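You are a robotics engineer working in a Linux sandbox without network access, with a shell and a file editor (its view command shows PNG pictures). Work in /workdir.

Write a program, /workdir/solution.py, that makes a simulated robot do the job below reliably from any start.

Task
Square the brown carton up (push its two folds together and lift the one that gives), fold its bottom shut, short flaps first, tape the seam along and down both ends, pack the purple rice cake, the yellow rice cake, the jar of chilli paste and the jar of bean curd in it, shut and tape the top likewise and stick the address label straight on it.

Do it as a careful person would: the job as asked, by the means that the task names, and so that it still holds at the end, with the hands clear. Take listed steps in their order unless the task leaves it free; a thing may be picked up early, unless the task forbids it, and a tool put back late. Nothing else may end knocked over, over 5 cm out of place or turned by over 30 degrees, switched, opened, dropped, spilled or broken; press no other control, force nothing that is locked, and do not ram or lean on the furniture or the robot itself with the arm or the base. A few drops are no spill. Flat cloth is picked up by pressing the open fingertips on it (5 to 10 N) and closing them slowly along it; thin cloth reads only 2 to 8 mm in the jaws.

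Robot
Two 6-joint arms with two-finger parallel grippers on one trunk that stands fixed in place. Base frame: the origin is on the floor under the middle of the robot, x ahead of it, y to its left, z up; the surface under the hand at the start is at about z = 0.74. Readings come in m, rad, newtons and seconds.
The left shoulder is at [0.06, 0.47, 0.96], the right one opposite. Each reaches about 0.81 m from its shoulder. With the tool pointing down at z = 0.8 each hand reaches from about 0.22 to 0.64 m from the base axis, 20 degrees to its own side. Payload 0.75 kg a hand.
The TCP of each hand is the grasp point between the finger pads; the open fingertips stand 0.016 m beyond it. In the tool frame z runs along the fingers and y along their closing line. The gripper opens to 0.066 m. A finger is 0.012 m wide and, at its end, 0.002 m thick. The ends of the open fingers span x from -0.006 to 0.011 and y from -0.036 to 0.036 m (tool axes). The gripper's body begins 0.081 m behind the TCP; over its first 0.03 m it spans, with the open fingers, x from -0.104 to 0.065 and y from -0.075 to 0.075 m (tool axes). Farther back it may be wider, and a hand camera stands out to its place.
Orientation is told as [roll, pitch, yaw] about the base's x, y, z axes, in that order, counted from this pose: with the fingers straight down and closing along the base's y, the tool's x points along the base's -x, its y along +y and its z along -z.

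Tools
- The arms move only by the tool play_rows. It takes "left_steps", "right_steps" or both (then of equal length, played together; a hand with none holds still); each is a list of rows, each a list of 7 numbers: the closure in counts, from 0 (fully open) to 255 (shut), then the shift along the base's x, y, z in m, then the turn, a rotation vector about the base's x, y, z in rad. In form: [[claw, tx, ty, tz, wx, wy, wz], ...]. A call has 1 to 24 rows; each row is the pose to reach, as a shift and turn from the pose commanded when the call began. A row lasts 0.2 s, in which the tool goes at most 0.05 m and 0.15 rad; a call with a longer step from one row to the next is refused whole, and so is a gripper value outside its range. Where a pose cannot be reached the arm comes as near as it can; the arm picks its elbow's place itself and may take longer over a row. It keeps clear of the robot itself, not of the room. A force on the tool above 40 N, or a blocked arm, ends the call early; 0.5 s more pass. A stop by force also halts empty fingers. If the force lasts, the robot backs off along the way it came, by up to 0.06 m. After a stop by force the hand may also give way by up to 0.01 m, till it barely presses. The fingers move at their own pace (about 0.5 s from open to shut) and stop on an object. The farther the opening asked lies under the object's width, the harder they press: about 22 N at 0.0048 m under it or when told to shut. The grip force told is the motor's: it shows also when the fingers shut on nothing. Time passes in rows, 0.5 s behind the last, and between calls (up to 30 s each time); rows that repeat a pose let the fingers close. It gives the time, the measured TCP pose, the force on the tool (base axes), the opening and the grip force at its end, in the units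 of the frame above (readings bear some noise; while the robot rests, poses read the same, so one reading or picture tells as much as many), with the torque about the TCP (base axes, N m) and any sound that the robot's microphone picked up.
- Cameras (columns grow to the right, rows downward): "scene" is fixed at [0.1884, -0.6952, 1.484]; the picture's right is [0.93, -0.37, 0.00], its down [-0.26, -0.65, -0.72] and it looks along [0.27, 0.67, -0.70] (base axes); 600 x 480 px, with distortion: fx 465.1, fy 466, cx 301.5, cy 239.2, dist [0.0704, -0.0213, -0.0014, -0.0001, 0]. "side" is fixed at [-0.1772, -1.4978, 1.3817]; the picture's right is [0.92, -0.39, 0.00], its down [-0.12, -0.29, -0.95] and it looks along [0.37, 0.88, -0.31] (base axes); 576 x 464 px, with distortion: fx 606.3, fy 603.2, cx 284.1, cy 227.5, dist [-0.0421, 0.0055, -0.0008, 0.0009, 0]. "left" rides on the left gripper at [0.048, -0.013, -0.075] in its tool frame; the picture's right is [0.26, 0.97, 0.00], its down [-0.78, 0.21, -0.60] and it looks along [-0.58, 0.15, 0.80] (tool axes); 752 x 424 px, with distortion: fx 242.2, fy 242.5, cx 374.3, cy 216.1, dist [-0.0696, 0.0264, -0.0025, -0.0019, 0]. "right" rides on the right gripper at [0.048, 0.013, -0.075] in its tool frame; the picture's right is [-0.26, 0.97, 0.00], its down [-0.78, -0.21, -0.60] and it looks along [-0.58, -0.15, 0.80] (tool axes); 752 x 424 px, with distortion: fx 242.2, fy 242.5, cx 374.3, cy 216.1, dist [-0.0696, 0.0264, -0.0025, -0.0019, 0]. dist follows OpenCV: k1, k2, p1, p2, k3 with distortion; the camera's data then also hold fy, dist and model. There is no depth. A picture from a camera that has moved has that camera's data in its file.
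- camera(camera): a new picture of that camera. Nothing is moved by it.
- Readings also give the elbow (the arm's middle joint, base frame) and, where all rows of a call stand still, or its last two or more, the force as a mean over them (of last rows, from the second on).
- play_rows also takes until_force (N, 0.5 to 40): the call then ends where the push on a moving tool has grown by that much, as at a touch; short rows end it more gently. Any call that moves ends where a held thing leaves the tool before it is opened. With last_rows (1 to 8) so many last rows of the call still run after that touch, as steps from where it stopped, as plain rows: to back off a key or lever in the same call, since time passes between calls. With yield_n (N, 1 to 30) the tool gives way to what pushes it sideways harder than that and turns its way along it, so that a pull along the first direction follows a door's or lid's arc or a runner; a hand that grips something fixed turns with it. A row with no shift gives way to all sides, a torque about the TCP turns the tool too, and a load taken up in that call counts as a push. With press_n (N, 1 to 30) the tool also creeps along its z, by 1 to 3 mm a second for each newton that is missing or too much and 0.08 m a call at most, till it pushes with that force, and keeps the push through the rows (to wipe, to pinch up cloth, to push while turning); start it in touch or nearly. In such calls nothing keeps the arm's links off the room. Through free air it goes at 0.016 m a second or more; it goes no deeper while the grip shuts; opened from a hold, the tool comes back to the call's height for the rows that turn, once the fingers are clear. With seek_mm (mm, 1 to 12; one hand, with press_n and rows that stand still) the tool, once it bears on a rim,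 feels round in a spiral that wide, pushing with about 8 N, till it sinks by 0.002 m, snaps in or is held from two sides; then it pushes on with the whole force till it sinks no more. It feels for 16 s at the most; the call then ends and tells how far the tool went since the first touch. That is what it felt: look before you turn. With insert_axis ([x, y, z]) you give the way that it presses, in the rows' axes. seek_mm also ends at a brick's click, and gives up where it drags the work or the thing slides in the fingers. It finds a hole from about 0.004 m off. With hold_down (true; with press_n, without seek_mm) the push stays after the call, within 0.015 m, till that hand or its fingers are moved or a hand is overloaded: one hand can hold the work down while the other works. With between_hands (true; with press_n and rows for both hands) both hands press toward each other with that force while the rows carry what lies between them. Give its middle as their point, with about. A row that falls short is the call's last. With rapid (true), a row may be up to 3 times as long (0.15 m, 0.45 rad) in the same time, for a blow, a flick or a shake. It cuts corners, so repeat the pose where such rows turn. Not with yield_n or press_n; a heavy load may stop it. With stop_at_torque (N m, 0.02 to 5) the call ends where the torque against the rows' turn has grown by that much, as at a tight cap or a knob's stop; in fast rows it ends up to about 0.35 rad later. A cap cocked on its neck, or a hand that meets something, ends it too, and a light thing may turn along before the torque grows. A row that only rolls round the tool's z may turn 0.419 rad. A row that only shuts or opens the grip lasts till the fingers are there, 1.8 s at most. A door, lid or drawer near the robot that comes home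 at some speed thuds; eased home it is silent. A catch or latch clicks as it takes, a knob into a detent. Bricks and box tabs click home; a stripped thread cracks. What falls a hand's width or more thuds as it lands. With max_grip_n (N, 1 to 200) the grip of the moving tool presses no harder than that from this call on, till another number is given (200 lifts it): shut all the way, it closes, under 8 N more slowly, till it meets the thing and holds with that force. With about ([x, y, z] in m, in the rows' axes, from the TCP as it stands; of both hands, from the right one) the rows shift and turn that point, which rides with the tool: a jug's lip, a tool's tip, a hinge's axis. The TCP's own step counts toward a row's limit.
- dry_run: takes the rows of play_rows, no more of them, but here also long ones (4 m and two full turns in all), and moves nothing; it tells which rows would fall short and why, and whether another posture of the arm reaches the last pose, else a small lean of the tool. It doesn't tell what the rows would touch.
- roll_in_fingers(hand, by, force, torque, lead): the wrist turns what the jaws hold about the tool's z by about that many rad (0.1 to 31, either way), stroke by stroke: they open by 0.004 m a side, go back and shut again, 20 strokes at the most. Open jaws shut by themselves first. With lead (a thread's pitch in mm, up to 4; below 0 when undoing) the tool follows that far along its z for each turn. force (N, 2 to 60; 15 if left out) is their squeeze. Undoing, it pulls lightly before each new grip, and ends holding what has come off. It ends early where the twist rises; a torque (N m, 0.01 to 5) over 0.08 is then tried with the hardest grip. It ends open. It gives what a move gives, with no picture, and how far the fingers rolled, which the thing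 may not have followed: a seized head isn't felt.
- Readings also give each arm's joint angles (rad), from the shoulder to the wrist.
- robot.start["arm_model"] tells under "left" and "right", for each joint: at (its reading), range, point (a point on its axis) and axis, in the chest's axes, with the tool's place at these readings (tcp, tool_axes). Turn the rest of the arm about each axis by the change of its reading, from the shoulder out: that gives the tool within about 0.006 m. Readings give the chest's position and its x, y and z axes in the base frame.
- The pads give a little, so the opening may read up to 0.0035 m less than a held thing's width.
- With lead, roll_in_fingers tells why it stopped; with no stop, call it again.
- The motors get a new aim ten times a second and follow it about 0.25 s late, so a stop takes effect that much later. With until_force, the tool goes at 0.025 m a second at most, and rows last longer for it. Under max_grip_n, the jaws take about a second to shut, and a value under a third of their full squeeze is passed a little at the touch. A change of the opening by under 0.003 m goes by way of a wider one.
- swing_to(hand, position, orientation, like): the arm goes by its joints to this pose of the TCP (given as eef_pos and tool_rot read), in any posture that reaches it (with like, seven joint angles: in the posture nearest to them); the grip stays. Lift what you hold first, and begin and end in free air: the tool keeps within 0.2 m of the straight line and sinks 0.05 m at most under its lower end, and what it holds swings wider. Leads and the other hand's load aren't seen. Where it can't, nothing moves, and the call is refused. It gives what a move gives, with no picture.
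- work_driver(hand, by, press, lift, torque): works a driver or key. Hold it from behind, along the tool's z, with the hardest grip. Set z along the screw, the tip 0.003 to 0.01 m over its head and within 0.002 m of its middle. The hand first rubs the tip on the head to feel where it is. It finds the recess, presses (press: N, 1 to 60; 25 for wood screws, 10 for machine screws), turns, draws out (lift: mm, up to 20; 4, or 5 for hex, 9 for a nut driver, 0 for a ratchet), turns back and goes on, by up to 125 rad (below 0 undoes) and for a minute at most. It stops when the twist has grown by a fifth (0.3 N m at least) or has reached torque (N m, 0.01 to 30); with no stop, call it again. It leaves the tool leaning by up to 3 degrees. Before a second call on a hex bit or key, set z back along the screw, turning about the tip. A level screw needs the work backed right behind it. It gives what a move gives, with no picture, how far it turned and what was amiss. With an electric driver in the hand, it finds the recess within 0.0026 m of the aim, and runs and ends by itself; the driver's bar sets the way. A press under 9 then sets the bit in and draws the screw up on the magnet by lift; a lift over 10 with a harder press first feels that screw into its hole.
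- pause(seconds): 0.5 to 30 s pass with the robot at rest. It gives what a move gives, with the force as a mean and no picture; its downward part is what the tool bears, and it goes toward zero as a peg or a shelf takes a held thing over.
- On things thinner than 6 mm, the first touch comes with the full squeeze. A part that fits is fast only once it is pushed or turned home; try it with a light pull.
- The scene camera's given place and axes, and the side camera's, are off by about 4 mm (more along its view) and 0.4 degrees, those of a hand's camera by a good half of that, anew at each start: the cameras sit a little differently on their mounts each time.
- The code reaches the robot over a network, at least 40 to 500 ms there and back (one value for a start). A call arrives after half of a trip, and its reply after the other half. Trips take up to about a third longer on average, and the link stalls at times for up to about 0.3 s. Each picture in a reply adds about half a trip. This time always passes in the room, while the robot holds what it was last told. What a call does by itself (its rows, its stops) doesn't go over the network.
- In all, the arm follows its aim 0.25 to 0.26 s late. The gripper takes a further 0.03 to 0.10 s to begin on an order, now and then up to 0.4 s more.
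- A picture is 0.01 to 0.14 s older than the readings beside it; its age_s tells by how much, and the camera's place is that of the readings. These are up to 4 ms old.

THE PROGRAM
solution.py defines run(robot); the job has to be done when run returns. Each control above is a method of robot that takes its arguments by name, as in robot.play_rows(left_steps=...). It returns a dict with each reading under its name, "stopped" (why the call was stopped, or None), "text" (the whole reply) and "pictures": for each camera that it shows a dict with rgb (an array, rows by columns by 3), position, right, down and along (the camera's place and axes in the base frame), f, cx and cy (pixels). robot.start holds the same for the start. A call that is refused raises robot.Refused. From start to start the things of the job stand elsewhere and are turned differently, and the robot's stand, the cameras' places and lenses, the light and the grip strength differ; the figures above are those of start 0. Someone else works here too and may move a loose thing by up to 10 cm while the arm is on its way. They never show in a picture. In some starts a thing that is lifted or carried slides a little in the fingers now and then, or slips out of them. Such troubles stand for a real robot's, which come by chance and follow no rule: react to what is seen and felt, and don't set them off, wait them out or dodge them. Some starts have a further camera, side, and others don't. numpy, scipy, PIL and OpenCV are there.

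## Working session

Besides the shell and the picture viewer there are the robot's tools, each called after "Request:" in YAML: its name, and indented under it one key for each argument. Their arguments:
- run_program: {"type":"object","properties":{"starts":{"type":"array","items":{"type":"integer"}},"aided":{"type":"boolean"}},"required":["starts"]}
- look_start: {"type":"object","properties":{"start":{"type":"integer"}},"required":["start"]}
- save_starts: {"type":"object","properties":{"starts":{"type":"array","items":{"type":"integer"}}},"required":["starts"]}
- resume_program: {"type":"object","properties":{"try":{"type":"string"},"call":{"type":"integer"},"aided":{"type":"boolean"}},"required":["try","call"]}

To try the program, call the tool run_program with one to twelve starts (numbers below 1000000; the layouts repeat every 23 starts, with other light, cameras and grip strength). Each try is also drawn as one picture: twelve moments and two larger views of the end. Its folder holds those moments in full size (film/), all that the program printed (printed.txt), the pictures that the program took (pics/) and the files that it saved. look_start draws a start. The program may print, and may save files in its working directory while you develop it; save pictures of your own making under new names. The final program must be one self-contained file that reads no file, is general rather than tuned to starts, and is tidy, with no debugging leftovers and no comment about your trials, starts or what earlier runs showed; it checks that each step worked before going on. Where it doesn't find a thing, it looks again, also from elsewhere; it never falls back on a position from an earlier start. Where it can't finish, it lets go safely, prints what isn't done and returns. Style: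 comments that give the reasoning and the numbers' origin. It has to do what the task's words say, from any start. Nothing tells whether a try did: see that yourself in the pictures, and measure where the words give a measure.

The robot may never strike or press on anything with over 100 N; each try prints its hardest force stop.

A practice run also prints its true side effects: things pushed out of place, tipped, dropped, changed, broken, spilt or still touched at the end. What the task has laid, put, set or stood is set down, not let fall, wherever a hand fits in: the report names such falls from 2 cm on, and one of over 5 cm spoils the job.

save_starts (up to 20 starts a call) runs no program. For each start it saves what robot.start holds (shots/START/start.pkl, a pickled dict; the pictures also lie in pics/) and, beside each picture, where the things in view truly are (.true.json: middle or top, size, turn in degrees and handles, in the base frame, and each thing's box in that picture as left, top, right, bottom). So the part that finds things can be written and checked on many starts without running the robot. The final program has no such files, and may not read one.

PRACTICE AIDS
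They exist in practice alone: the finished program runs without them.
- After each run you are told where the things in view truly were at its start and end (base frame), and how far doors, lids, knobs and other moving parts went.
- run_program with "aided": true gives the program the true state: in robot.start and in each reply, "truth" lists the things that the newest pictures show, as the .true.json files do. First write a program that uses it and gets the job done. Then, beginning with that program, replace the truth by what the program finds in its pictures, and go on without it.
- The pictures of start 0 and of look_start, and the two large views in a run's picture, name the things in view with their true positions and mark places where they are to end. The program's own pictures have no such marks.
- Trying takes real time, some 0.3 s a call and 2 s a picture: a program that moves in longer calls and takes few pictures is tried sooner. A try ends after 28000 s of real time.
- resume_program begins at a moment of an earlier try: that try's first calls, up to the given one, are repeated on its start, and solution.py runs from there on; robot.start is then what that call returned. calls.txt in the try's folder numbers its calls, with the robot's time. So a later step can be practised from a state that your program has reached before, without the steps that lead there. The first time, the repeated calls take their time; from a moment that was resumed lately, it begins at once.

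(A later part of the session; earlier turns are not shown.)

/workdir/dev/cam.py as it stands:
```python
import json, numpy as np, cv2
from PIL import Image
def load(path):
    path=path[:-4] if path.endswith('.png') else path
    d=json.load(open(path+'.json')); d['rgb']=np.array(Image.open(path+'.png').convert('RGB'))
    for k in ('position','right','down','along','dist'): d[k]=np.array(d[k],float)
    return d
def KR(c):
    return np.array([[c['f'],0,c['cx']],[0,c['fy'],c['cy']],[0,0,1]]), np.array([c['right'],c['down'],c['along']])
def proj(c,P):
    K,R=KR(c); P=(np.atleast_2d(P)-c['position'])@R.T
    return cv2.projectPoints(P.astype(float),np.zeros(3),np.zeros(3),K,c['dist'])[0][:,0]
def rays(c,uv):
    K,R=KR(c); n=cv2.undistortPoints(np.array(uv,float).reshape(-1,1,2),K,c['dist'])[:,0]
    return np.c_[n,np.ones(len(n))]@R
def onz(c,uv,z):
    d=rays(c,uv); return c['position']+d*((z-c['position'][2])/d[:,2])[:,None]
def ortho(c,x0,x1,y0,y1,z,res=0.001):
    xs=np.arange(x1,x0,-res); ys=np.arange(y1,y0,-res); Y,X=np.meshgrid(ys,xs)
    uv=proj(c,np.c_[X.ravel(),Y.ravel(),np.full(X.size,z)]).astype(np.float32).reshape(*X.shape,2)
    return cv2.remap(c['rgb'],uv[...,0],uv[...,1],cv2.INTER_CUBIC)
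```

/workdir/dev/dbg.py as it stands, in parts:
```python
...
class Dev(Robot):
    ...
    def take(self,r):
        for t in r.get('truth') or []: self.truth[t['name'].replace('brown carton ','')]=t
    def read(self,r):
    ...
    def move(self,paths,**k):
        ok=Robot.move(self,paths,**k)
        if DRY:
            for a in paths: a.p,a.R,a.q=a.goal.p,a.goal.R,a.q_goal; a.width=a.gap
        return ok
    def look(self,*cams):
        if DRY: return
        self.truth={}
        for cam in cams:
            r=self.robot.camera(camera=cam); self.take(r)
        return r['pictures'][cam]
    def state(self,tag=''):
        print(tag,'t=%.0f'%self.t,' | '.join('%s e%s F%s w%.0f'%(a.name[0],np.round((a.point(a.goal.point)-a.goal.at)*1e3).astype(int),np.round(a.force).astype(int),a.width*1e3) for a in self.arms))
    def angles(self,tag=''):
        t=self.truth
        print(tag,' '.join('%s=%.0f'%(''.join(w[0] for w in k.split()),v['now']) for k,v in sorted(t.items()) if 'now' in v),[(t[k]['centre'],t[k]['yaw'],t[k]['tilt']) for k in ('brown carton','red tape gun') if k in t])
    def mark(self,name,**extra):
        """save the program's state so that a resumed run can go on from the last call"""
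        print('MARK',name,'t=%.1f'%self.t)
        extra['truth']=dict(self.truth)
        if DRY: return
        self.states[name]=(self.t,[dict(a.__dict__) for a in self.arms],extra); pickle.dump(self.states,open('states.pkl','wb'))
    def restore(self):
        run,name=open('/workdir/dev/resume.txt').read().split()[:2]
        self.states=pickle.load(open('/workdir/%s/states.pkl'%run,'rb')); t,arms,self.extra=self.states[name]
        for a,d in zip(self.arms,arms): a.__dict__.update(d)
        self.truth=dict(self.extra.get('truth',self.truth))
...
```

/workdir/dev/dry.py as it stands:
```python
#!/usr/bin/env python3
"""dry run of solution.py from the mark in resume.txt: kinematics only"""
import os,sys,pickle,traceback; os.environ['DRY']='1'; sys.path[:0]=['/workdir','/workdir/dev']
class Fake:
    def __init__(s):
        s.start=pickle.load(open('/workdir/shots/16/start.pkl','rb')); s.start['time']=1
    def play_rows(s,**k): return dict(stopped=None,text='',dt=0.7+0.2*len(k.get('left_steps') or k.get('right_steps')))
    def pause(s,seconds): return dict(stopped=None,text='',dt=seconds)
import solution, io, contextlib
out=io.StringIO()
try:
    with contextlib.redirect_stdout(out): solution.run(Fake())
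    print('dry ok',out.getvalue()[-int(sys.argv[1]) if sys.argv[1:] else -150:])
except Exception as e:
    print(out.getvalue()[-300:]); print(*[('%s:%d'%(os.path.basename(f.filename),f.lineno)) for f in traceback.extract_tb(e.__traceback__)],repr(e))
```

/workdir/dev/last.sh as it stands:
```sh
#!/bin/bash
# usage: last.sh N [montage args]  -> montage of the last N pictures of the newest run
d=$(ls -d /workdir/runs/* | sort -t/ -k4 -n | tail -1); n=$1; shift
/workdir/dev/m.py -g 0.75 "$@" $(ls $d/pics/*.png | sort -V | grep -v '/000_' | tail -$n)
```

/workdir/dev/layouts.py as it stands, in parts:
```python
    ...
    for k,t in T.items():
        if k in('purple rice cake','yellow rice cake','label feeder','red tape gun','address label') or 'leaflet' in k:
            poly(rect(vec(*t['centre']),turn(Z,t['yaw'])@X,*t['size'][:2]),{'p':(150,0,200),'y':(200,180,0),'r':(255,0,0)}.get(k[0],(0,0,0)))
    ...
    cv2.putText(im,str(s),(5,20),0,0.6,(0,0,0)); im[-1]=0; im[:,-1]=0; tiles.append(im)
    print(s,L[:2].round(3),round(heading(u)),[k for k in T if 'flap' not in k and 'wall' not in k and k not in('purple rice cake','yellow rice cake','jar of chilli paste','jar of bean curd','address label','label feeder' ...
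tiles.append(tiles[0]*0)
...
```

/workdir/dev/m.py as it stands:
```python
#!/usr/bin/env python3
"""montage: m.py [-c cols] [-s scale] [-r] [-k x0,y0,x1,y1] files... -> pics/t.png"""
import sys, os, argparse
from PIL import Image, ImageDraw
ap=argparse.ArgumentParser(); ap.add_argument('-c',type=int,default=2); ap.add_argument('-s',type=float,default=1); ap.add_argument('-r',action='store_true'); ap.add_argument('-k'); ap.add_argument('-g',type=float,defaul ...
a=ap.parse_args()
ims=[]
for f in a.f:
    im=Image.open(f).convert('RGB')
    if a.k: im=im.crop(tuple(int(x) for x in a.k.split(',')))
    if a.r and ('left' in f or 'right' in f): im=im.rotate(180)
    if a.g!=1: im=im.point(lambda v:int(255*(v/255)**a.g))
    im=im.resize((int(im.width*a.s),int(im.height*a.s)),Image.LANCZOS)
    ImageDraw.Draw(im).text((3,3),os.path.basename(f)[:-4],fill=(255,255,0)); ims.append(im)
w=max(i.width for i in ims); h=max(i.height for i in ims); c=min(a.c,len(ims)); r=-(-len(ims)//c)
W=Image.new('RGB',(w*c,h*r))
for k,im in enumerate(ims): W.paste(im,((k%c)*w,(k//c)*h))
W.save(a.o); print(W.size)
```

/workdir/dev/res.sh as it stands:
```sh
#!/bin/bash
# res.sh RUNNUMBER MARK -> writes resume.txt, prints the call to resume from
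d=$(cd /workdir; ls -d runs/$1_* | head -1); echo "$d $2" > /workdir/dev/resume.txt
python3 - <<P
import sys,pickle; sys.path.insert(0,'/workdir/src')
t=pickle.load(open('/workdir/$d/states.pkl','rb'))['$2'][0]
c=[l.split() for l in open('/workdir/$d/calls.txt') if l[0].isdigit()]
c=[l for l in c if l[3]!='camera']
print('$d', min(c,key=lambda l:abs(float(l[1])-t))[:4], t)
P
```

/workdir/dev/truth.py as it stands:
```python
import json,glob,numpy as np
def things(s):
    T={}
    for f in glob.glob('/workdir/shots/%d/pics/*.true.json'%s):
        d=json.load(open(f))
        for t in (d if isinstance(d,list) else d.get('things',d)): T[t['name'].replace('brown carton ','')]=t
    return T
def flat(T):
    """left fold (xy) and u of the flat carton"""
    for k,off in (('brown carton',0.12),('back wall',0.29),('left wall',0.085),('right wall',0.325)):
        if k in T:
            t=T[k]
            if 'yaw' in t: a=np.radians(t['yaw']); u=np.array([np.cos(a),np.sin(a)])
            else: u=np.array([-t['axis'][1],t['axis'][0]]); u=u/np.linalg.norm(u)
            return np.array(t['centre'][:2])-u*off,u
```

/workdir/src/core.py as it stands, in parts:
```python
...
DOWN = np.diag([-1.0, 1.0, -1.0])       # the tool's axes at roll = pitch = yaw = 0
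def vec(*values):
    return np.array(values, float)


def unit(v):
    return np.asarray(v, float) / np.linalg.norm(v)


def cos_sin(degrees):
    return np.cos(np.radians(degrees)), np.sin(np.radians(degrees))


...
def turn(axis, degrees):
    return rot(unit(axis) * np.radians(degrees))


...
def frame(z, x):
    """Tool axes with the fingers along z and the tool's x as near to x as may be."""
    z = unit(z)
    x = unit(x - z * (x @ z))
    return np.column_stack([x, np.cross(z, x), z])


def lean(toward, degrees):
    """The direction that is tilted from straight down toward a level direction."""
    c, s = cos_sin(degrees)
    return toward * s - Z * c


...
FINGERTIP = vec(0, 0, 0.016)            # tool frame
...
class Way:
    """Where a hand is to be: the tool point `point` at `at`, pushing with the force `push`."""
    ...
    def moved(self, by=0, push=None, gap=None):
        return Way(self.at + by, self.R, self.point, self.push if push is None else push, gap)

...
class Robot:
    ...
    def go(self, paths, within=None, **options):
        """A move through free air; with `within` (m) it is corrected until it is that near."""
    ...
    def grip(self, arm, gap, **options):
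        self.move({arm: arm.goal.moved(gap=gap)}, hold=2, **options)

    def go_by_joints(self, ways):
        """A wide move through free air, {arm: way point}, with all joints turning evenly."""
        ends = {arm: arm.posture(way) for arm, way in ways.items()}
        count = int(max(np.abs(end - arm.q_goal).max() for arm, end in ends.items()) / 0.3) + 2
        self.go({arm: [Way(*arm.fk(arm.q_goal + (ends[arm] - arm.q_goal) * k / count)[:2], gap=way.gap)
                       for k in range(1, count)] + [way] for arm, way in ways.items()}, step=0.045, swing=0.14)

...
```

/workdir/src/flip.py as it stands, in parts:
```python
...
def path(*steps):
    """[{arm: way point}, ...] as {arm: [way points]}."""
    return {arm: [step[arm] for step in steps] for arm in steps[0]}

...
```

View /workdir/pics/t.png

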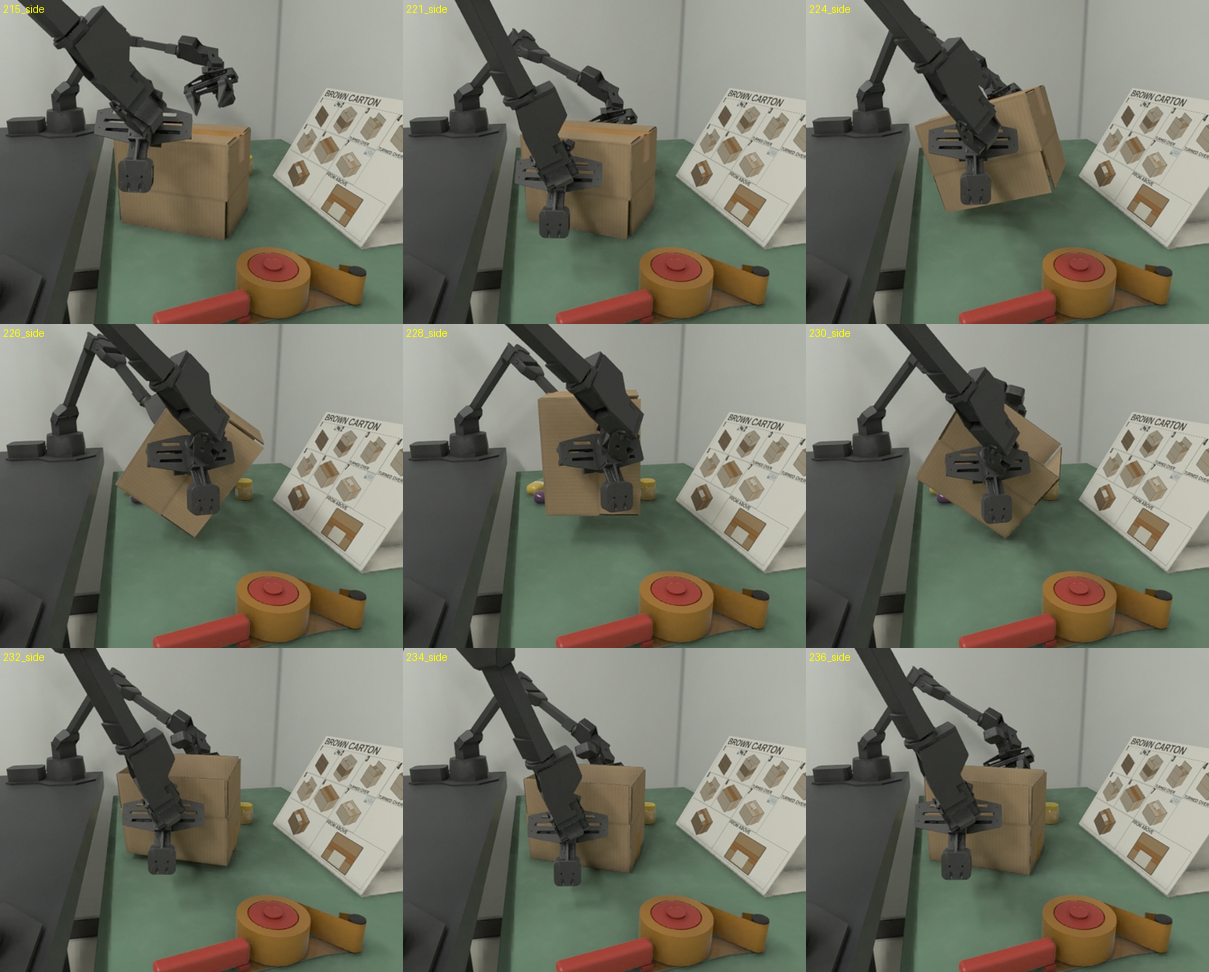

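```bash
cd /workdir
python3 - <<'E'
import sys; sys.path.insert(0,'dev')
from truth import *
T=things(16)
for k in T:
    if 'jar' in k or 'cake' in k or 'label' in k: print(k,{a:b for a,b in T[k].items() if a not in('name','box')})
E
cat > src/pack.py <<'E'
from over import *

def spread(b, centre, u, rep):
    v = np.cross(Z, u)
    def way(arm, angle, force=0.0, up=0.0):
        out = v * arm.side
        c, s = cos_sin(angle)
        at = centre - u * 0.03 + out * (WIDTH / 2 - 0.002) + Z * (HEIGHT + up) + (Z * c + out * s) * 0.06
        return Way(at, frame(lean(u if arm is b.left else turn(Z, 20) @ u, 25), -u), FINGERTIP, (out * c - Z * s) * force, 0.0)
E
cat > solution.py <<'E'
import sys; sys.path.insert(0,'/workdir/dev')
from dbg import *
from over import *
def carton(b):
    t=b.truth; c=t['brown carton']; u=turn(Z,c['yaw'])@X; u=u*np.sign(u[0]); v=turn(Z,92)@u
    return (vec(*c['centre'])+v*0.087)*vec(1,1,0)+Z*TABLE,u
def run(robot):
    b=Dev(robot); L,Rr=b.arms
    def rep(tag): b.look('scene'); b.angles(tag); b.state()
    C,u=carton(b); v=np.cross(Z,u); goods=dict(b.truth)
    def sp(arm,angle,force=0.0,up=0.0):
        out=v*arm.side; c,s=cos_sin(angle)
        at=C-u*0.0+out*(WIDTH/2-0.002)+Z*(HEIGHT+up)+(Z*c+out*s)*0.062
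        return Way(at,frame(lean(-out,15)+u*0.45*(arm is L),Z),(0.008,0,0.016),(out*c-Z*s)*force,0.0)
    b.go({a:a.goal.moved(Z*0.06+v*a.side*0.02-u*0.03) for a in b.arms})
    b.go_by_joints({a:sp(a,-12,0,0.05).moved(v*a.side*0.03,gap=0) for a in b.arms})
    b.go({a:[sp(a,-12,0,0.05),sp(a,-12)] for a in b.arms},within=0.003); rep('in')
    b.move({a:[sp(a,k,2) for k in (0,20,40,60)] for a in b.arms},step=0.01,hold=10); rep('out')
    b.go({a:[sp(a,30,0,0.02),sp(a,30,0,0.05)] for a in b.arms})
    b.go_by_joints({L:Way(vec(0.33,0.25,1.03),DOWN,gap=0.066),Rr:Way(vec(0.3,-0.33,1.03),DOWN)}); rep('spread')
    b.look('side'); C,u=carton(b); v=np.cross(Z,u)
    b.mark('spread',C=C,u=u)
    for name,side in (('jar of bean curd',-1),('jar of chilli paste',1),('purple rice cake',-1),('yellow rice cake',1)):
        t=goods[name]; c=vec(*t['centre']); jar='jar' in name
        h=unit((c-L.shoulder)*vec(1,1,0))
        if not jar: a=turn(Z,t['yaw'])@X; h=a*np.sign(a@h)
        pitch=30 if jar else 15; at=c+Z*(0.012 if jar else 0.004); R=frame(lean(h,pitch),-h)
        b.go_by_joints({L:Way(at+Z*0.11,R,gap=0.066)}); b.look('left')
        b.go({L:[Way(at+Z*0.05,R),Way(at,R)]},within=0.002); b.grip(L,0.0); b.state(name)
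        L.load=(2.2,Z*0); b.go({L:Way(at+Z*0.08,R)},step=0.02)
        if jar: R=turn(Z,side*20)@frame(lean(u,30),-u); end=C+u*0.065+v*side*0.031+Z*(0.007+0.029+0.012+0.003)
        else: R=turn(u,side*13)@frame(lean(u,15),-u); end=C-u*0.035+v*side*0.029+Z*(0.007+0.018+0.004+0.006)
        high=Way(C-u*0.03+Z*0.255,frame(lean(u,35),-u))
        b.go_by_joints({L:Way(vec(*at[:2],1.0),L.goal.R)}); b.go_by_joints({L:high}); b.look('left')
        b.go({L:Way(end-u*0.025+Z*0.12,R)},within=0.003); b.look('left')
        b.move({L:[Way(end-u*0.01+Z*0.04,R),Way(end,R)]+([] if jar else [Way(end+u*0.03,R)])},step=0.01); rep('down'); b.look('left')
        L.load=(0,Z*0); b.grip(L,0.062)
        b.move({L:[Way(L.goal.at-u*0.01+Z*0.04,R),Way(end-u*0.025+Z*0.12,R),high]},step=0.02); b.look('left'); print([(k[:9],np.round(np.array([u,v,Z])@(vec(*t['centre'])-C),3),t.get('tilt')) for k,t in b.truth.items() if 'jar' in k or 'cake' in k])
        b.look('side'); b.angles(); C,u=carton(b); v=np.cross(Z,u)
    b.go_by_joints({L:Way(vec(0.33,0.25,1.03),DOWN,gap=0.066)}); rep('packed')
    b.mark('packed',C=C,u=u)
E
dev/res.sh 053 upright; dev/dry.py
```

```text
purple rice cake {'centre': [0.335, 0.185, 0.758], 'size': [0.05, 0.123, 0.036], 'yaw': -87.0, 'tilt': 0, 'foot_top_z': [0.74, 0.776]}
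yellow rice cake {'centre': [0.302, 0.298, 0.758], 'size': [0.05, 0.123, 0.036], 'yaw': -35.0, 'tilt': 0, 'foot_top_z': [0.74, 0.776]}
jar of chilli paste {'centre': [0.42, 0.278, 0.769], 'size': [0.052, 0.052, 0.058], 'yaw': 174.0, 'tilt': 0, 'foot_top_z': [0.74, 0.798]}
jar of bean curd {'centre': [0.616, 0.156, 0.769], 'size': [0.052, 0.052, 0.058], 'yaw': 180.0, 'tilt': 0, 'foot_top_z': [0.74, 0.798]}
address label {'centre': [0.515, 0.285, 0.815], 'size': [0.076, 0.114, 0.0], 'yaw': -90.0, 'tilt': 0, 'foot_top_z': [0.814, 0.816]}
runs/053_start16 ['192', '311.8', 's', 'play_rows'] 311.8
dry ok f=90 ltf=0 rbf=90 rtf=0 rw=88 [([0.357, -0.108, 0.797], 150.0, 90)]
 t=112 l e[0 0 0] F[-1  1 -1] w66 | r e[0 0 0] F[ 1  1 -2] w0
MARK packed t=112.2
```

```bash
cd /workdir; sed -i "s/a=turn(Z,t\['yaw'\])@X/a=turn(Z,t['yaw'])@Y/" solution.py; dev/dry.py
```

```text
dry ok f=90 ltf=0 rbf=90 rtf=0 rw=88 [([0.357, -0.108, 0.797], 150.0, 90)]
 t=115 l e[0 0 0] F[-1  1 -1] w66 | r e[0 0 0] F[ 1  1 -2] w0
MARK packed t=114.6
```

Request:
resume_program:
  try: "053_start16"
  call: 192
  aided: true

```text
start 16: the program crashed; ended at 389 s after 59 calls; force stops 1, the hardest at 42 N; side effects: pc carton back top is still touched; pc carton right top is still touched; pc carton does not stay where it was left; pc chilli does not stay where it was left; picture: runs/054_start16/film.png
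truly, at the start (base frame, m): brown carton middle [0.41, -0.015, 0.742], turned -90.0 degrees; purple rice cake middle [0.335, 0.185, 0.758], turned -87.0 degrees; brown carton inside top [0.36, -0.015, 0.828], turned -90.0 degrees; yellow rice cake middle [0.302, 0.298, 0.758], turned -35.0 degrees; jar of chilli paste middle [0.42, 0.278, 0.769], turned 174.0 degrees; jar of bean curd middle [0.616, 0.156, 0.769], turned 180.0 degrees; address label middle [0.515, 0.285, 0.815], turned -90.0 degrees; brown carton left bottom flap middle [0.315, 0.02, 0.749], turned to 0.0 degrees (shut 90.0, open 0.0); brown carton front bottom flap middle [0.311, -0.015, 0.742], turned to 0.0 degrees (shut 90.0, open 0.0); brown carton left wall middle [0.41, 0.02, 0.749], turned to 2.0 degrees (shut 90.0, open 0.0); brown carton back bottom flap middle [0.311, -0.185, 0.752], turned to 0.0 degrees (shut 90.0, open 0.0); brown carton back wall middle [0.41, -0.185, 0.752], turned to 178.0 degrees (shut 90.0, open 0.0); brown carton left top flap middle [0.505, 0.02, 0.749], turned to 0.0 degrees (shut 90.0, open 0.0); brown carton front top flap middle [0.509, -0.015, 0.742], turned to 0.0 degrees (shut 90.0, open 0.0); brown carton right bottom flap middle [0.315, -0.22, 0.745], turned to -0.0 degrees (shut 90.0, open 0.0); brown carton right wall middle [0.41, -0.22, 0.745], turned to 2.0 degrees (shut 90.0, open 0.0)
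truly, at the end (base frame, m): brown carton middle [0.449, 0.032, 0.923], turned -170.0 degrees; purple rice cake middle [0.341, 0.175, 0.76], turned -87.0 degrees; brown carton inside top [0.457, -0.005, 0.83], turned -170.0 degrees; yellow rice cake middle [0.302, 0.298, 0.758], turned -35.0 degrees; jar of chilli paste middle [0.451, 0.027, 0.775], turned -171.0 degrees; jar of bean curd middle [0.638, 0.111, 0.766], turned 93.0 degrees; address label middle [0.515, 0.285, 0.815], turned -90.0 degrees; brown carton back top flap middle [0.423, 0.149, 0.771], turned to 8.9 degrees (shut 90.0, open 0.0); brown carton right top flap middle [0.303, 0.112, 0.848], turned to -7.1 degrees (shut 90.0, open 0.0); brown carton back wall middle [0.441, 0.054, 0.751], turned to 92.3 degrees (shut 90.0, open 0.0); brown carton right wall middle [0.325, 0.021, 0.835], turned to 87.7 degrees (shut 90.0, open 0.0); brown carton front top flap middle [0.433, 0.121, 0.956], turned to -28.5 degrees (shut 90.0, open 0.0); brown carton right bottom flap middle [0.377, -0.021, 0.827], turned to 89.9 degrees (shut 90.0, open 0.0); brown carton back bottom flap middle [0.452, -0.006, 0.786], turned to 90.1 degrees (shut 90.0, open 0.0); brown carton left top flap middle [0.548, 0.158, 0.851], turned to -0.1 degrees (shut 90.0, open 0.0); label feeder middle [0.541, 0.285, 0.777], turned -90.0 degrees
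truly, parts that move: brown carton left bottom flap turns from 90 (shut) to 0 (open) degrees: 0 at the start, 0 to 90 on the way, 89.9 at the end; brown carton front bottom flap turns from 90 (shut) to 0 (open) degrees: 0 at the start, 0 to 90.3 on the way, 90.2 at the end; brown carton left wall turns from 90 (shut) to 0 (open) degrees: 2 at the start, 2 to 87.8 on the way, 87.7 at the end; brown carton back bottom flap turns from 90 (shut) to 0 (open) degrees: 0 at the start, 0 to 90.3 on the way, 90.1 at the end; brown carton back wall turns from 90 (shut) to 0 (open) degrees: 178 at the start, 92.2 to 178 on the way, 92.3 at the end; brown carton left top flap turns from 90 (shut) to 0 (open) degrees: 0 at the start, -0.1 to 0 on the way, -0.1 at the end; brown carton front top flap turns from 90 (shut) to 0 (open) degrees: 0 at the start, -58.5 to 0.7 on the way, -28.5 at the end; brown carton right bottom flap turns from 90 (shut) to 0 (open) degrees: -0 at the start, -0 to 91.9 on the way, 89.9 at the end
in bbf=90 btf=4 bw=92 fbf=90 ftf=-11 lbf=90 ltf=0 lw=88 rtf=0 rw=88 [([0.357, -0.108, 0.797], 150.0, 90)]
 t=325 l e[ 0 -9 23] F[-6  0 28] w0 | r e[ 0 -1 -1] F[ 4  2 -1] w0
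out bbf=90 btf=-86 bw=92 fbf=90 ftf=-58 lbf=90 ltf=0 lw=88 rtf=0 rw=88 [([0.346, -0.12, 0.797], 150.0, 90)]
 t=330 l e[ -4  11 -18] F[-1 -2  4] w0 | r e[-3  5  3] F[3 5 6] w0
spread btf=-46 bw=92 ftf=-30 ltf=0 lw=88 rtf=0 rw=88 [([0.346, -0.121, 0.797], 150.0, 90), ([0.438, -0.414, 0.769], 10.0, 0)]
 t=336 l e[  3  12 -12] F[ 1 -2  0] w66 | r e[-6  3 -3] F[2 2 1] w0
MARK spread t=335.8
jar of bean curd t=344 l e[-23  -8 -22] F[0 0 7] w0 | r e[-7  2 -3] F[1 2 1] w0
down bbf=90 btf=-46 bw=92 fbf=90 ftf=-30 lbf=90 ltf=0 lw=88 rbf=90 rw=88 [([0.346, -0.121, 0.797], 150.0, 90)]
 t=356 l e[-1 -2  5] F[-3  4  1] w0 | r e[-8  1 -4] F[0 1 0] w0
[('purple ri', array([-0.159,  0.173,  0.018]), 0), ('yellow ri', array([-0.245,  0.254,  0.018]), 0), ('jar of ch', array([-0.132,  0.296,  0.029]), 0), ('jar of be', array([0.14 , 0.26 , 0.026]), 90)]
 bbf=90 btf=-46 bw=92 fbf=90 ftf=-30 ltf=0 lw=88 rbf=90 rtf=0 rw=88 [([0.346, -0.121, 0.797], 150.0, 90)]
jar of chilli paste t=368 l e[-1  0 -2] F[ 3 -2 -1] w51 | r e[-8  1 -4] F[0 1 0] w0
down bbf=90 bw=92 fbf=90 ftf=-29 lbf=90 ltf=-0 lw=88 rbf=90 rw=88 [([0.462, -0.117, 0.797], -179.0, 90)]
 t=379 l e[1 1 0] F[-4  6 -1] w51 | r e[-8  1 -4] F[ 0  0 -1] w0
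[('purple ri', array([-0.159,  0.173,  0.018]), 0), ('yellow ri', array([-0.245,  0.254,  0.018]), 0), ('jar of ch', array([0.068, 0.039, 0.033]), 0), ('jar of be', array([0.14 , 0.26 , 0.026]), 90)]
 bbf=90 btf=-44 bw=92 fbf=90 ftf=-29 ltf=-0 rbf=90 rtf=0 rw=88 [([0.462, -0.117, 0.797], -179.0, 90)]
   ! 388.5 stopped in row 4 (left hand): the force on the tool passed its limit a
Traceback (most recent call last):
  File "solution.py", line 29, in run
    b.go({L:[Way(at+Z*0.05,R),Way(at,R)]},within=0.002); b.grip(L,0.0); b.state(name)
    ~~~~^^^^^^^^^^^^^^^^^^^^^^^^^^^^^^^^^^^^^^^^^^^^^^^
  File "/workdir/src/core.py", line 274, in go
    raise Failed("a hand met something on its way")
core.Failed: a hand met something on its way
```

```bash
cd /workdir; ls runs/054_start16/pics | grep png | tr '\n' ' '; dev/last.sh 17 -c 4 -s 0.62
```

```text
245_scene.png 247_scene.png 250_scene.png 251_side.png 253_left.png 262_left.png 266_left.png 269_scene.png 270_left.png 273_left.png 274_side.png 276_left.png 284_left.png 288_left.png 290_scene.png 291_left.png 294_left.png 295_side.png 297_left.png (1864, 1485)
```

View /workdir/pics/t.png

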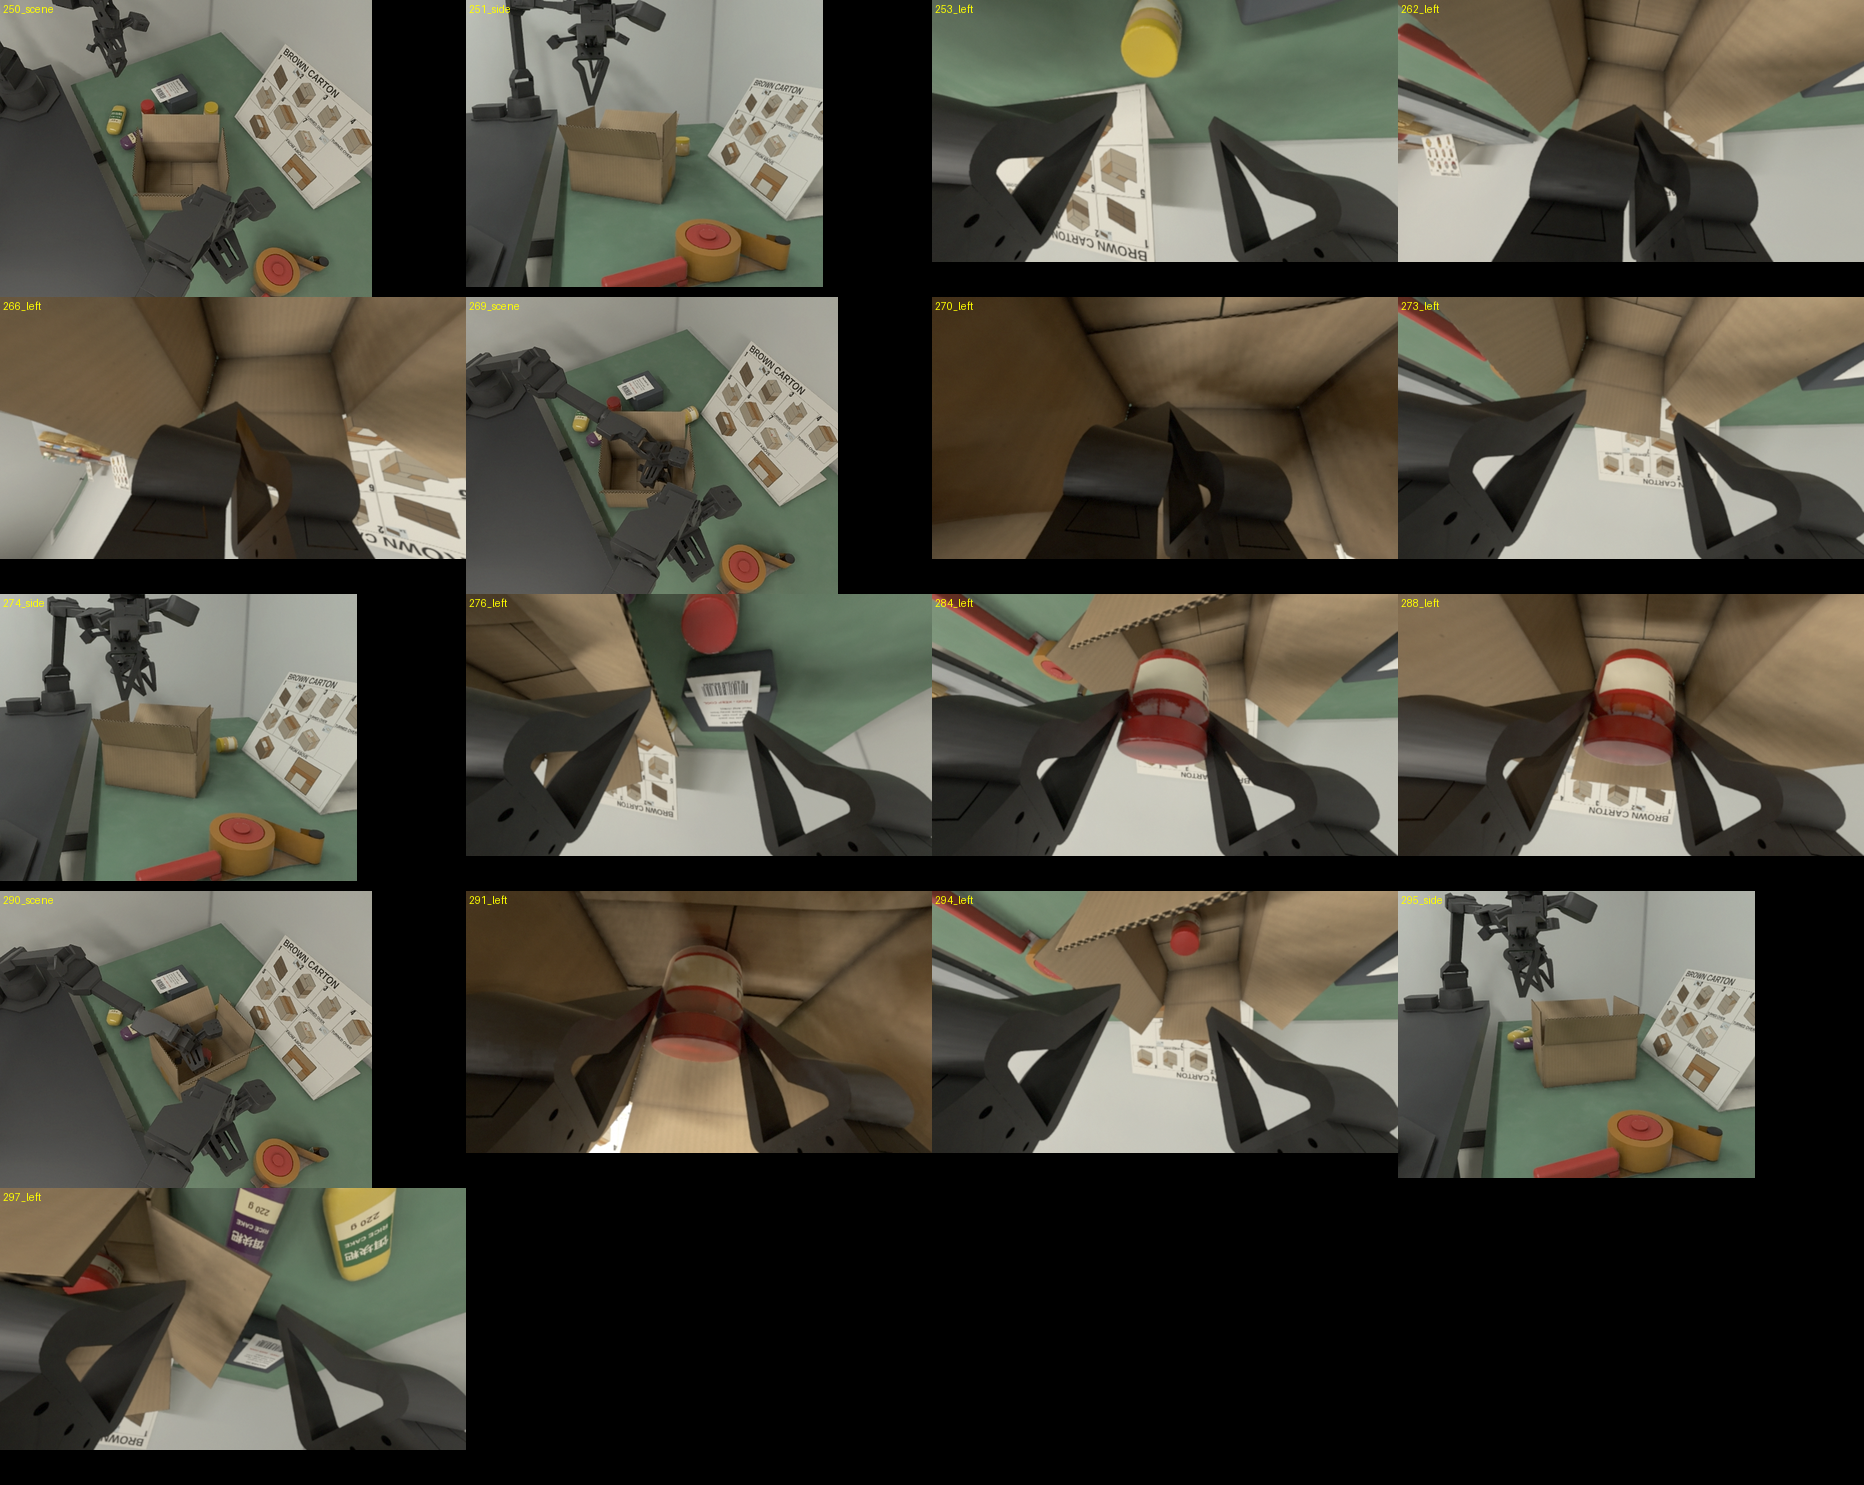

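```bash
cd /workdir; cat dev/handerr.py; python3 dev/handerr.py 2>&1 | tail -50; cat shots/16/pics/000_left.json | head -c 900; echo; head -c 1500 shots/16/pics/000_left.true.json | tr -d ' \n'; ls runs/054_start16
```

```text
import sys,json,pickle; sys.path[:0]=['/workdir/dev','/workdir/src']
from cam import *; from core import *
import itertools
np.set_printoptions(precision=1,suppress=True,linewidth=200)
def corners(t):
    R=turn(Z,t['yaw']); return np.array([vec(*t['centre'])+R@(vec(*t['size'])*vec(*s)/2) for s in itertools.product((-1,1),repeat=3)])
def fit(c,things):
    H,W=c['rgb'].shape[:2]
    T=[t for t in things if t.get('box') and 'size' in t and len(t['size'])==3 and t.get('tilt',0)<2 and t['name'] in('address label','label feeder','brown carton','purple rice cake','yellow rice cake') and min(t['box'])>-30 and t['box'][2]<W+30]
    def cc(x):
        d=dict(c); R=rot(x[:3]); d['position']=c['position']+x[3:]
        for k in('right','down','along'): d[k]=R@c[k]
        return d
    def res(x):
        d=cc(x); r=[]
        for t in T:
            uv=proj(d,corners(t)); r+=list(np.r_[uv.min(0),uv.max(0)]-t['box'])
        return np.r_[r,x[3:]*100]
    if len(T)<3: return None
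    s=least_squares(res,np.zeros(6),loss='soft_l1'); return s.x,np.abs(s.fun).mean(),len(T),np.abs(res(np.zeros(6))).mean()
if __name__=='__main__':
  for s in range(14):
    st=pickle.load(open('/workdir/shots/%d/start.pkl'%s,'rb'))
    for h in('left','right','scene'):
        c=load('/workdir/shots/%d/pics/000_%s'%(s,h)); d=json.load(open('/workdir/shots/%d/pics/000_%s.true.json'%(s,h))); d=d if isinstance(d,list) else d.get('things',d)
        f=fit(c,d)
        if f is None: continue
        x=f[0]
        if h=='scene': print(s,h,np.degrees(x[:3]),x[3:]*1e3,'res %.1f n%d was %.1f'%f[1:]); continue
        p=vec(*st[h+'_eef_pos']); tip=c['position']+x[3:]+rot(x[:3])@(p-c['position'])-p
        print(s,h,'rot',np.degrees(x[:3]),'cam',x[3:]*1e3,'tcp',tip*1e3,'res %.1f n%d was %.1f'%f[1:])
0 left rot [-23.1  -6.   -3.8] cam [-80.8 189.7  -4.6] tcp [-73.3 156.4   2.2] res 16.9 n5 was 116.7
0 right rot [-3.2  6.4  1. ] cam [41.4 -4.5 64.9] tcp [32.9 -8.1 61. ] res 6.1 n4 was 8.2
0 scene [ 0.1 -0.7  1.2] [ -1.5 -25.2   7.6] res 1.5 n4 was 2.2
1 left rot [-5.   2.8 -7. ] cam [15.  55.5 11.3] tcp [12.  42.9  8.4] res 4.9 n5 was 13.5
1 scene [-16.2  -7.8  -6.8] [ -70.4  261.  -141. ] res 18.4 n4 was 22.9
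2 left rot [-10.7   6.7  -0.5] cam [26.4 64.5  2.5] tcp [17.2 49.2 -3.7] res 5.5 n5 was 21.6
2 scene [-2.   1.3 -1.8] [ 1.2 49.9 45.6] res 4.4 n5 was 5.7
3 left rot [-18.1   6.8  -1.3] cam [  3.4 120.1  74.4] tcp [-6.1 94.  69.3] res 14.8 n5 was 52.5
3 right rot [35.  13.9 14.6] cam [ 114.2 -150.1 -170.9] tcp [  91.2  -92.5 -170.3] res 12.4 n3 was 48.3
3 scene [-0.2 -1.   1. ] [ -0.1 -17.6   3.6] res 3.2 n4 was 3.5
4 left rot [-22.1  -0.   -9.5] cam [ -1.9 158.4  -8.2] tcp [ -2.8 121.3  -5.7] res 13.9 n5 was 81.4
4 scene [-4.6  1.1 -1.6] [-3.7 86.6 48.6] res 4.6 n5 was 6.2
5 left rot [-7.6 -1.2 -4.6] cam [ 5.3 48.6 16.7] tcp [ 7.3 34.8 16.8] res 4.2 n5 was 13.5
5 right rot [1.7 3.8 2.7] cam [ 16.5 -18.7  29. ] tcp [ 11.9 -14.3  25.7] res 9.9 n4 was 17.3
5 scene [-0.2 -1.1  0.9] [-2.5 -6.2  8.1] res 1.4 n4 was 2.1
6 left rot [-8.7  0.6 -3.8] cam [-4.7 74.   8.4] tcp [-5.1 59.2  6.9] res 4.6 n4 was 7.8
6 scene [ 0.  -0.5  0.8] [ -1.7 -24.7   7.4] res 2.1 n3 was 2.3
7 left rot [-16.8  -0.2  -4.7] cam [ -2.  150.5  43.1] tcp [ -1.7 123.9  43. ] res 10.4 n4 was 22.2
7 scene [ 0.2 -0.3  0.5] [  1.6 -13.9   2.8] res 2.2 n3 was 2.3
8 left rot [-18.5   5.8   4.6] cam [ 1.  88.8 32.4] tcp [-7.2 66.4 27.7] res 12.9 n5 was 61.4
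8 right rot [0.1 3.5 0.4] cam [-3.9  7.4 69.3] tcp [-8.5  7.9 66.5] res 14.1 n4 was 31.7
8 scene [-0.3 -0.7  0.9] [ -3.  -14.3  14. ] res 1.8 n4 was 2.0
9 left rot [-2.4  8.4 -1.4] cam [41.8  0.9 13.7] tcp [30.3 -3.5  7.2] res 5.7 n3 was 10.3
9 scene [ 0.9 -5.5  3.9] [-14.6 -52.9   5.9] res 6.8 n4 was 7.5
10 left rot [-32.5  17.8   0.2] cam [101.3 175.8  32.3] tcp [ 75.9 129.5  27.3] res 16.3 n5 was 133.1
10 right rot [16.9  8.4  5.2] cam [  55.1 -109.3  -62. ] tcp [ 43.4 -82.  -68.1] res 14.2 n3 was 23.7
10 scene [ 0.5  0.8 -1.1] [-4.7 -5.9  7.5] res 1.6 n4 was 1.7
11 scene [ 1.7  2.2 -0.2] [ -2.5 -70.5  10. ] res 3.4 n4 was 4.3
12 left rot [-18.6   0.8  -1.6] cam [ -0.7 146.9  14.4] tcp [ -1.8 120.5  13.6] res 9.6 n4 was 16.0
12 scene [ 0.2 -0.9  0.4] [ -1.4 -10.7   2.2] res 1.4 n3 was 2.3
13 left rot [-22.   -0.8  -0.5] cam [  9.7 134.7  28.8] tcp [ 10.8 104.8  30.1] res 9.3 n4 was 19.7
13 right rot [-6.6  4.3  7.2] cam [26.2 11.8 67.8] tcp [22.4  8.6 66.1] res 10.4 n4 was 29.7
13 scene [ 0.7 -0.2  0.7] [  1.5 -44.4  16.8] res 3.8 n4 was 4.3
{"position": [0.3345, 0.2562, 1.1423], "right": [-0.2526, 0.9675, 0.0134], "down": [0.786, 0.1971, 0.586], "along": [0.5643, 0.1585, -0.8103], "f": 242.2, "cx": 374.3, "cy": 216.1, "fy": 242.5, "dist": [-0.0696, 0.0264, -0.0025, -0.0019, 0], "model": "radial", "age_s": 0.037}
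{"time_s":0.0,"things":[{"name":"browncarton","centre":[0.41,-0.015,0.742],"size":[0.24,0.111,0.004],"yaw":-90.0,"tilt":0,"foot_top_z":[0.74,0.743],"box":[256,46,265,128]},{"name":"purplericecake","centre":[0.335,0.185,0.758],"size":[0.05,0.123,0.036],"yaw":-87.0,"tilt":0,"foot_top_z":[0.74,0.776],"box":[294,-2,338,96]},{"name":"browncartoninside","top":[0.36,-0.015,0.828],"size":[0.228,0.158],"yaw":-90.0},{"name":"yellowricecake","centre":[0.302,0.298,0.758],"size":[0.05,0.123,0.036],"yaw":-35.0,"tilt":0,"foot_top_z":[0.74,0.776],"box":[364,-2,444,84]},{"name":"jarofchillipaste","centre":[0.42,0.278,0.769],"size":[0.052,0.052,0.058],"yaw":174.0,"tilt":0,"foot_top_z":[0.74,0.798],"box":[354,104,390,148]},{"name":"jarofbeancurd","centre":[0.616,0.156,0.769],"size":[0.052,0.052,0.058],"yaw":180.0,"tilt":0,"foot_top_z":[0.74,0.798],"box":[269,199,304,237]},{"name":"addresslabel","centre":[0.515,0.285,0.815],"size":[0.076,0.114,0.0],"yaw":-90.0,"tilt":0,"foot_top_z":[0.814,0.816],"box":[334,156,397,229]},{"name":"browncartonleftbottomflap","centre":[0.315,0.02,0.749],"handles":[[0.28,-0.007,0.75]],"moves":"turns","axis":[0.0,-1.0,0.03],"pivot":[0.358,0.02,0.749],"now":0.0,"shut_open":[90.0,0.0],"box":[111,-7,258,51]},{"name":"browncartonfrontbottomflap","centre":[0.311,-0.015,0.74calls.txt
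film
film.png
pics
printed.txt
solution.py
states.pkl
```

```bash
cd /workdir
python3 - <<'E'
from PIL import Image, ImageDraw
W=Image.new('RGB',(6*330,4*264))
for s in range(24):
    im=Image.open('shots/%d/pics/000_scene.png'%s).convert('RGB'); sz=im.size; im=im.resize((330,264),Image.LANCZOS); ImageDraw.Draw(im).text((3,3),'%d %s'%(s,sz),fill=(255,255,0)); W.paste(im,((s%6)*330,(s//6)*264))
W.save('pics/t.png')
E
```

```text
(no output)
```

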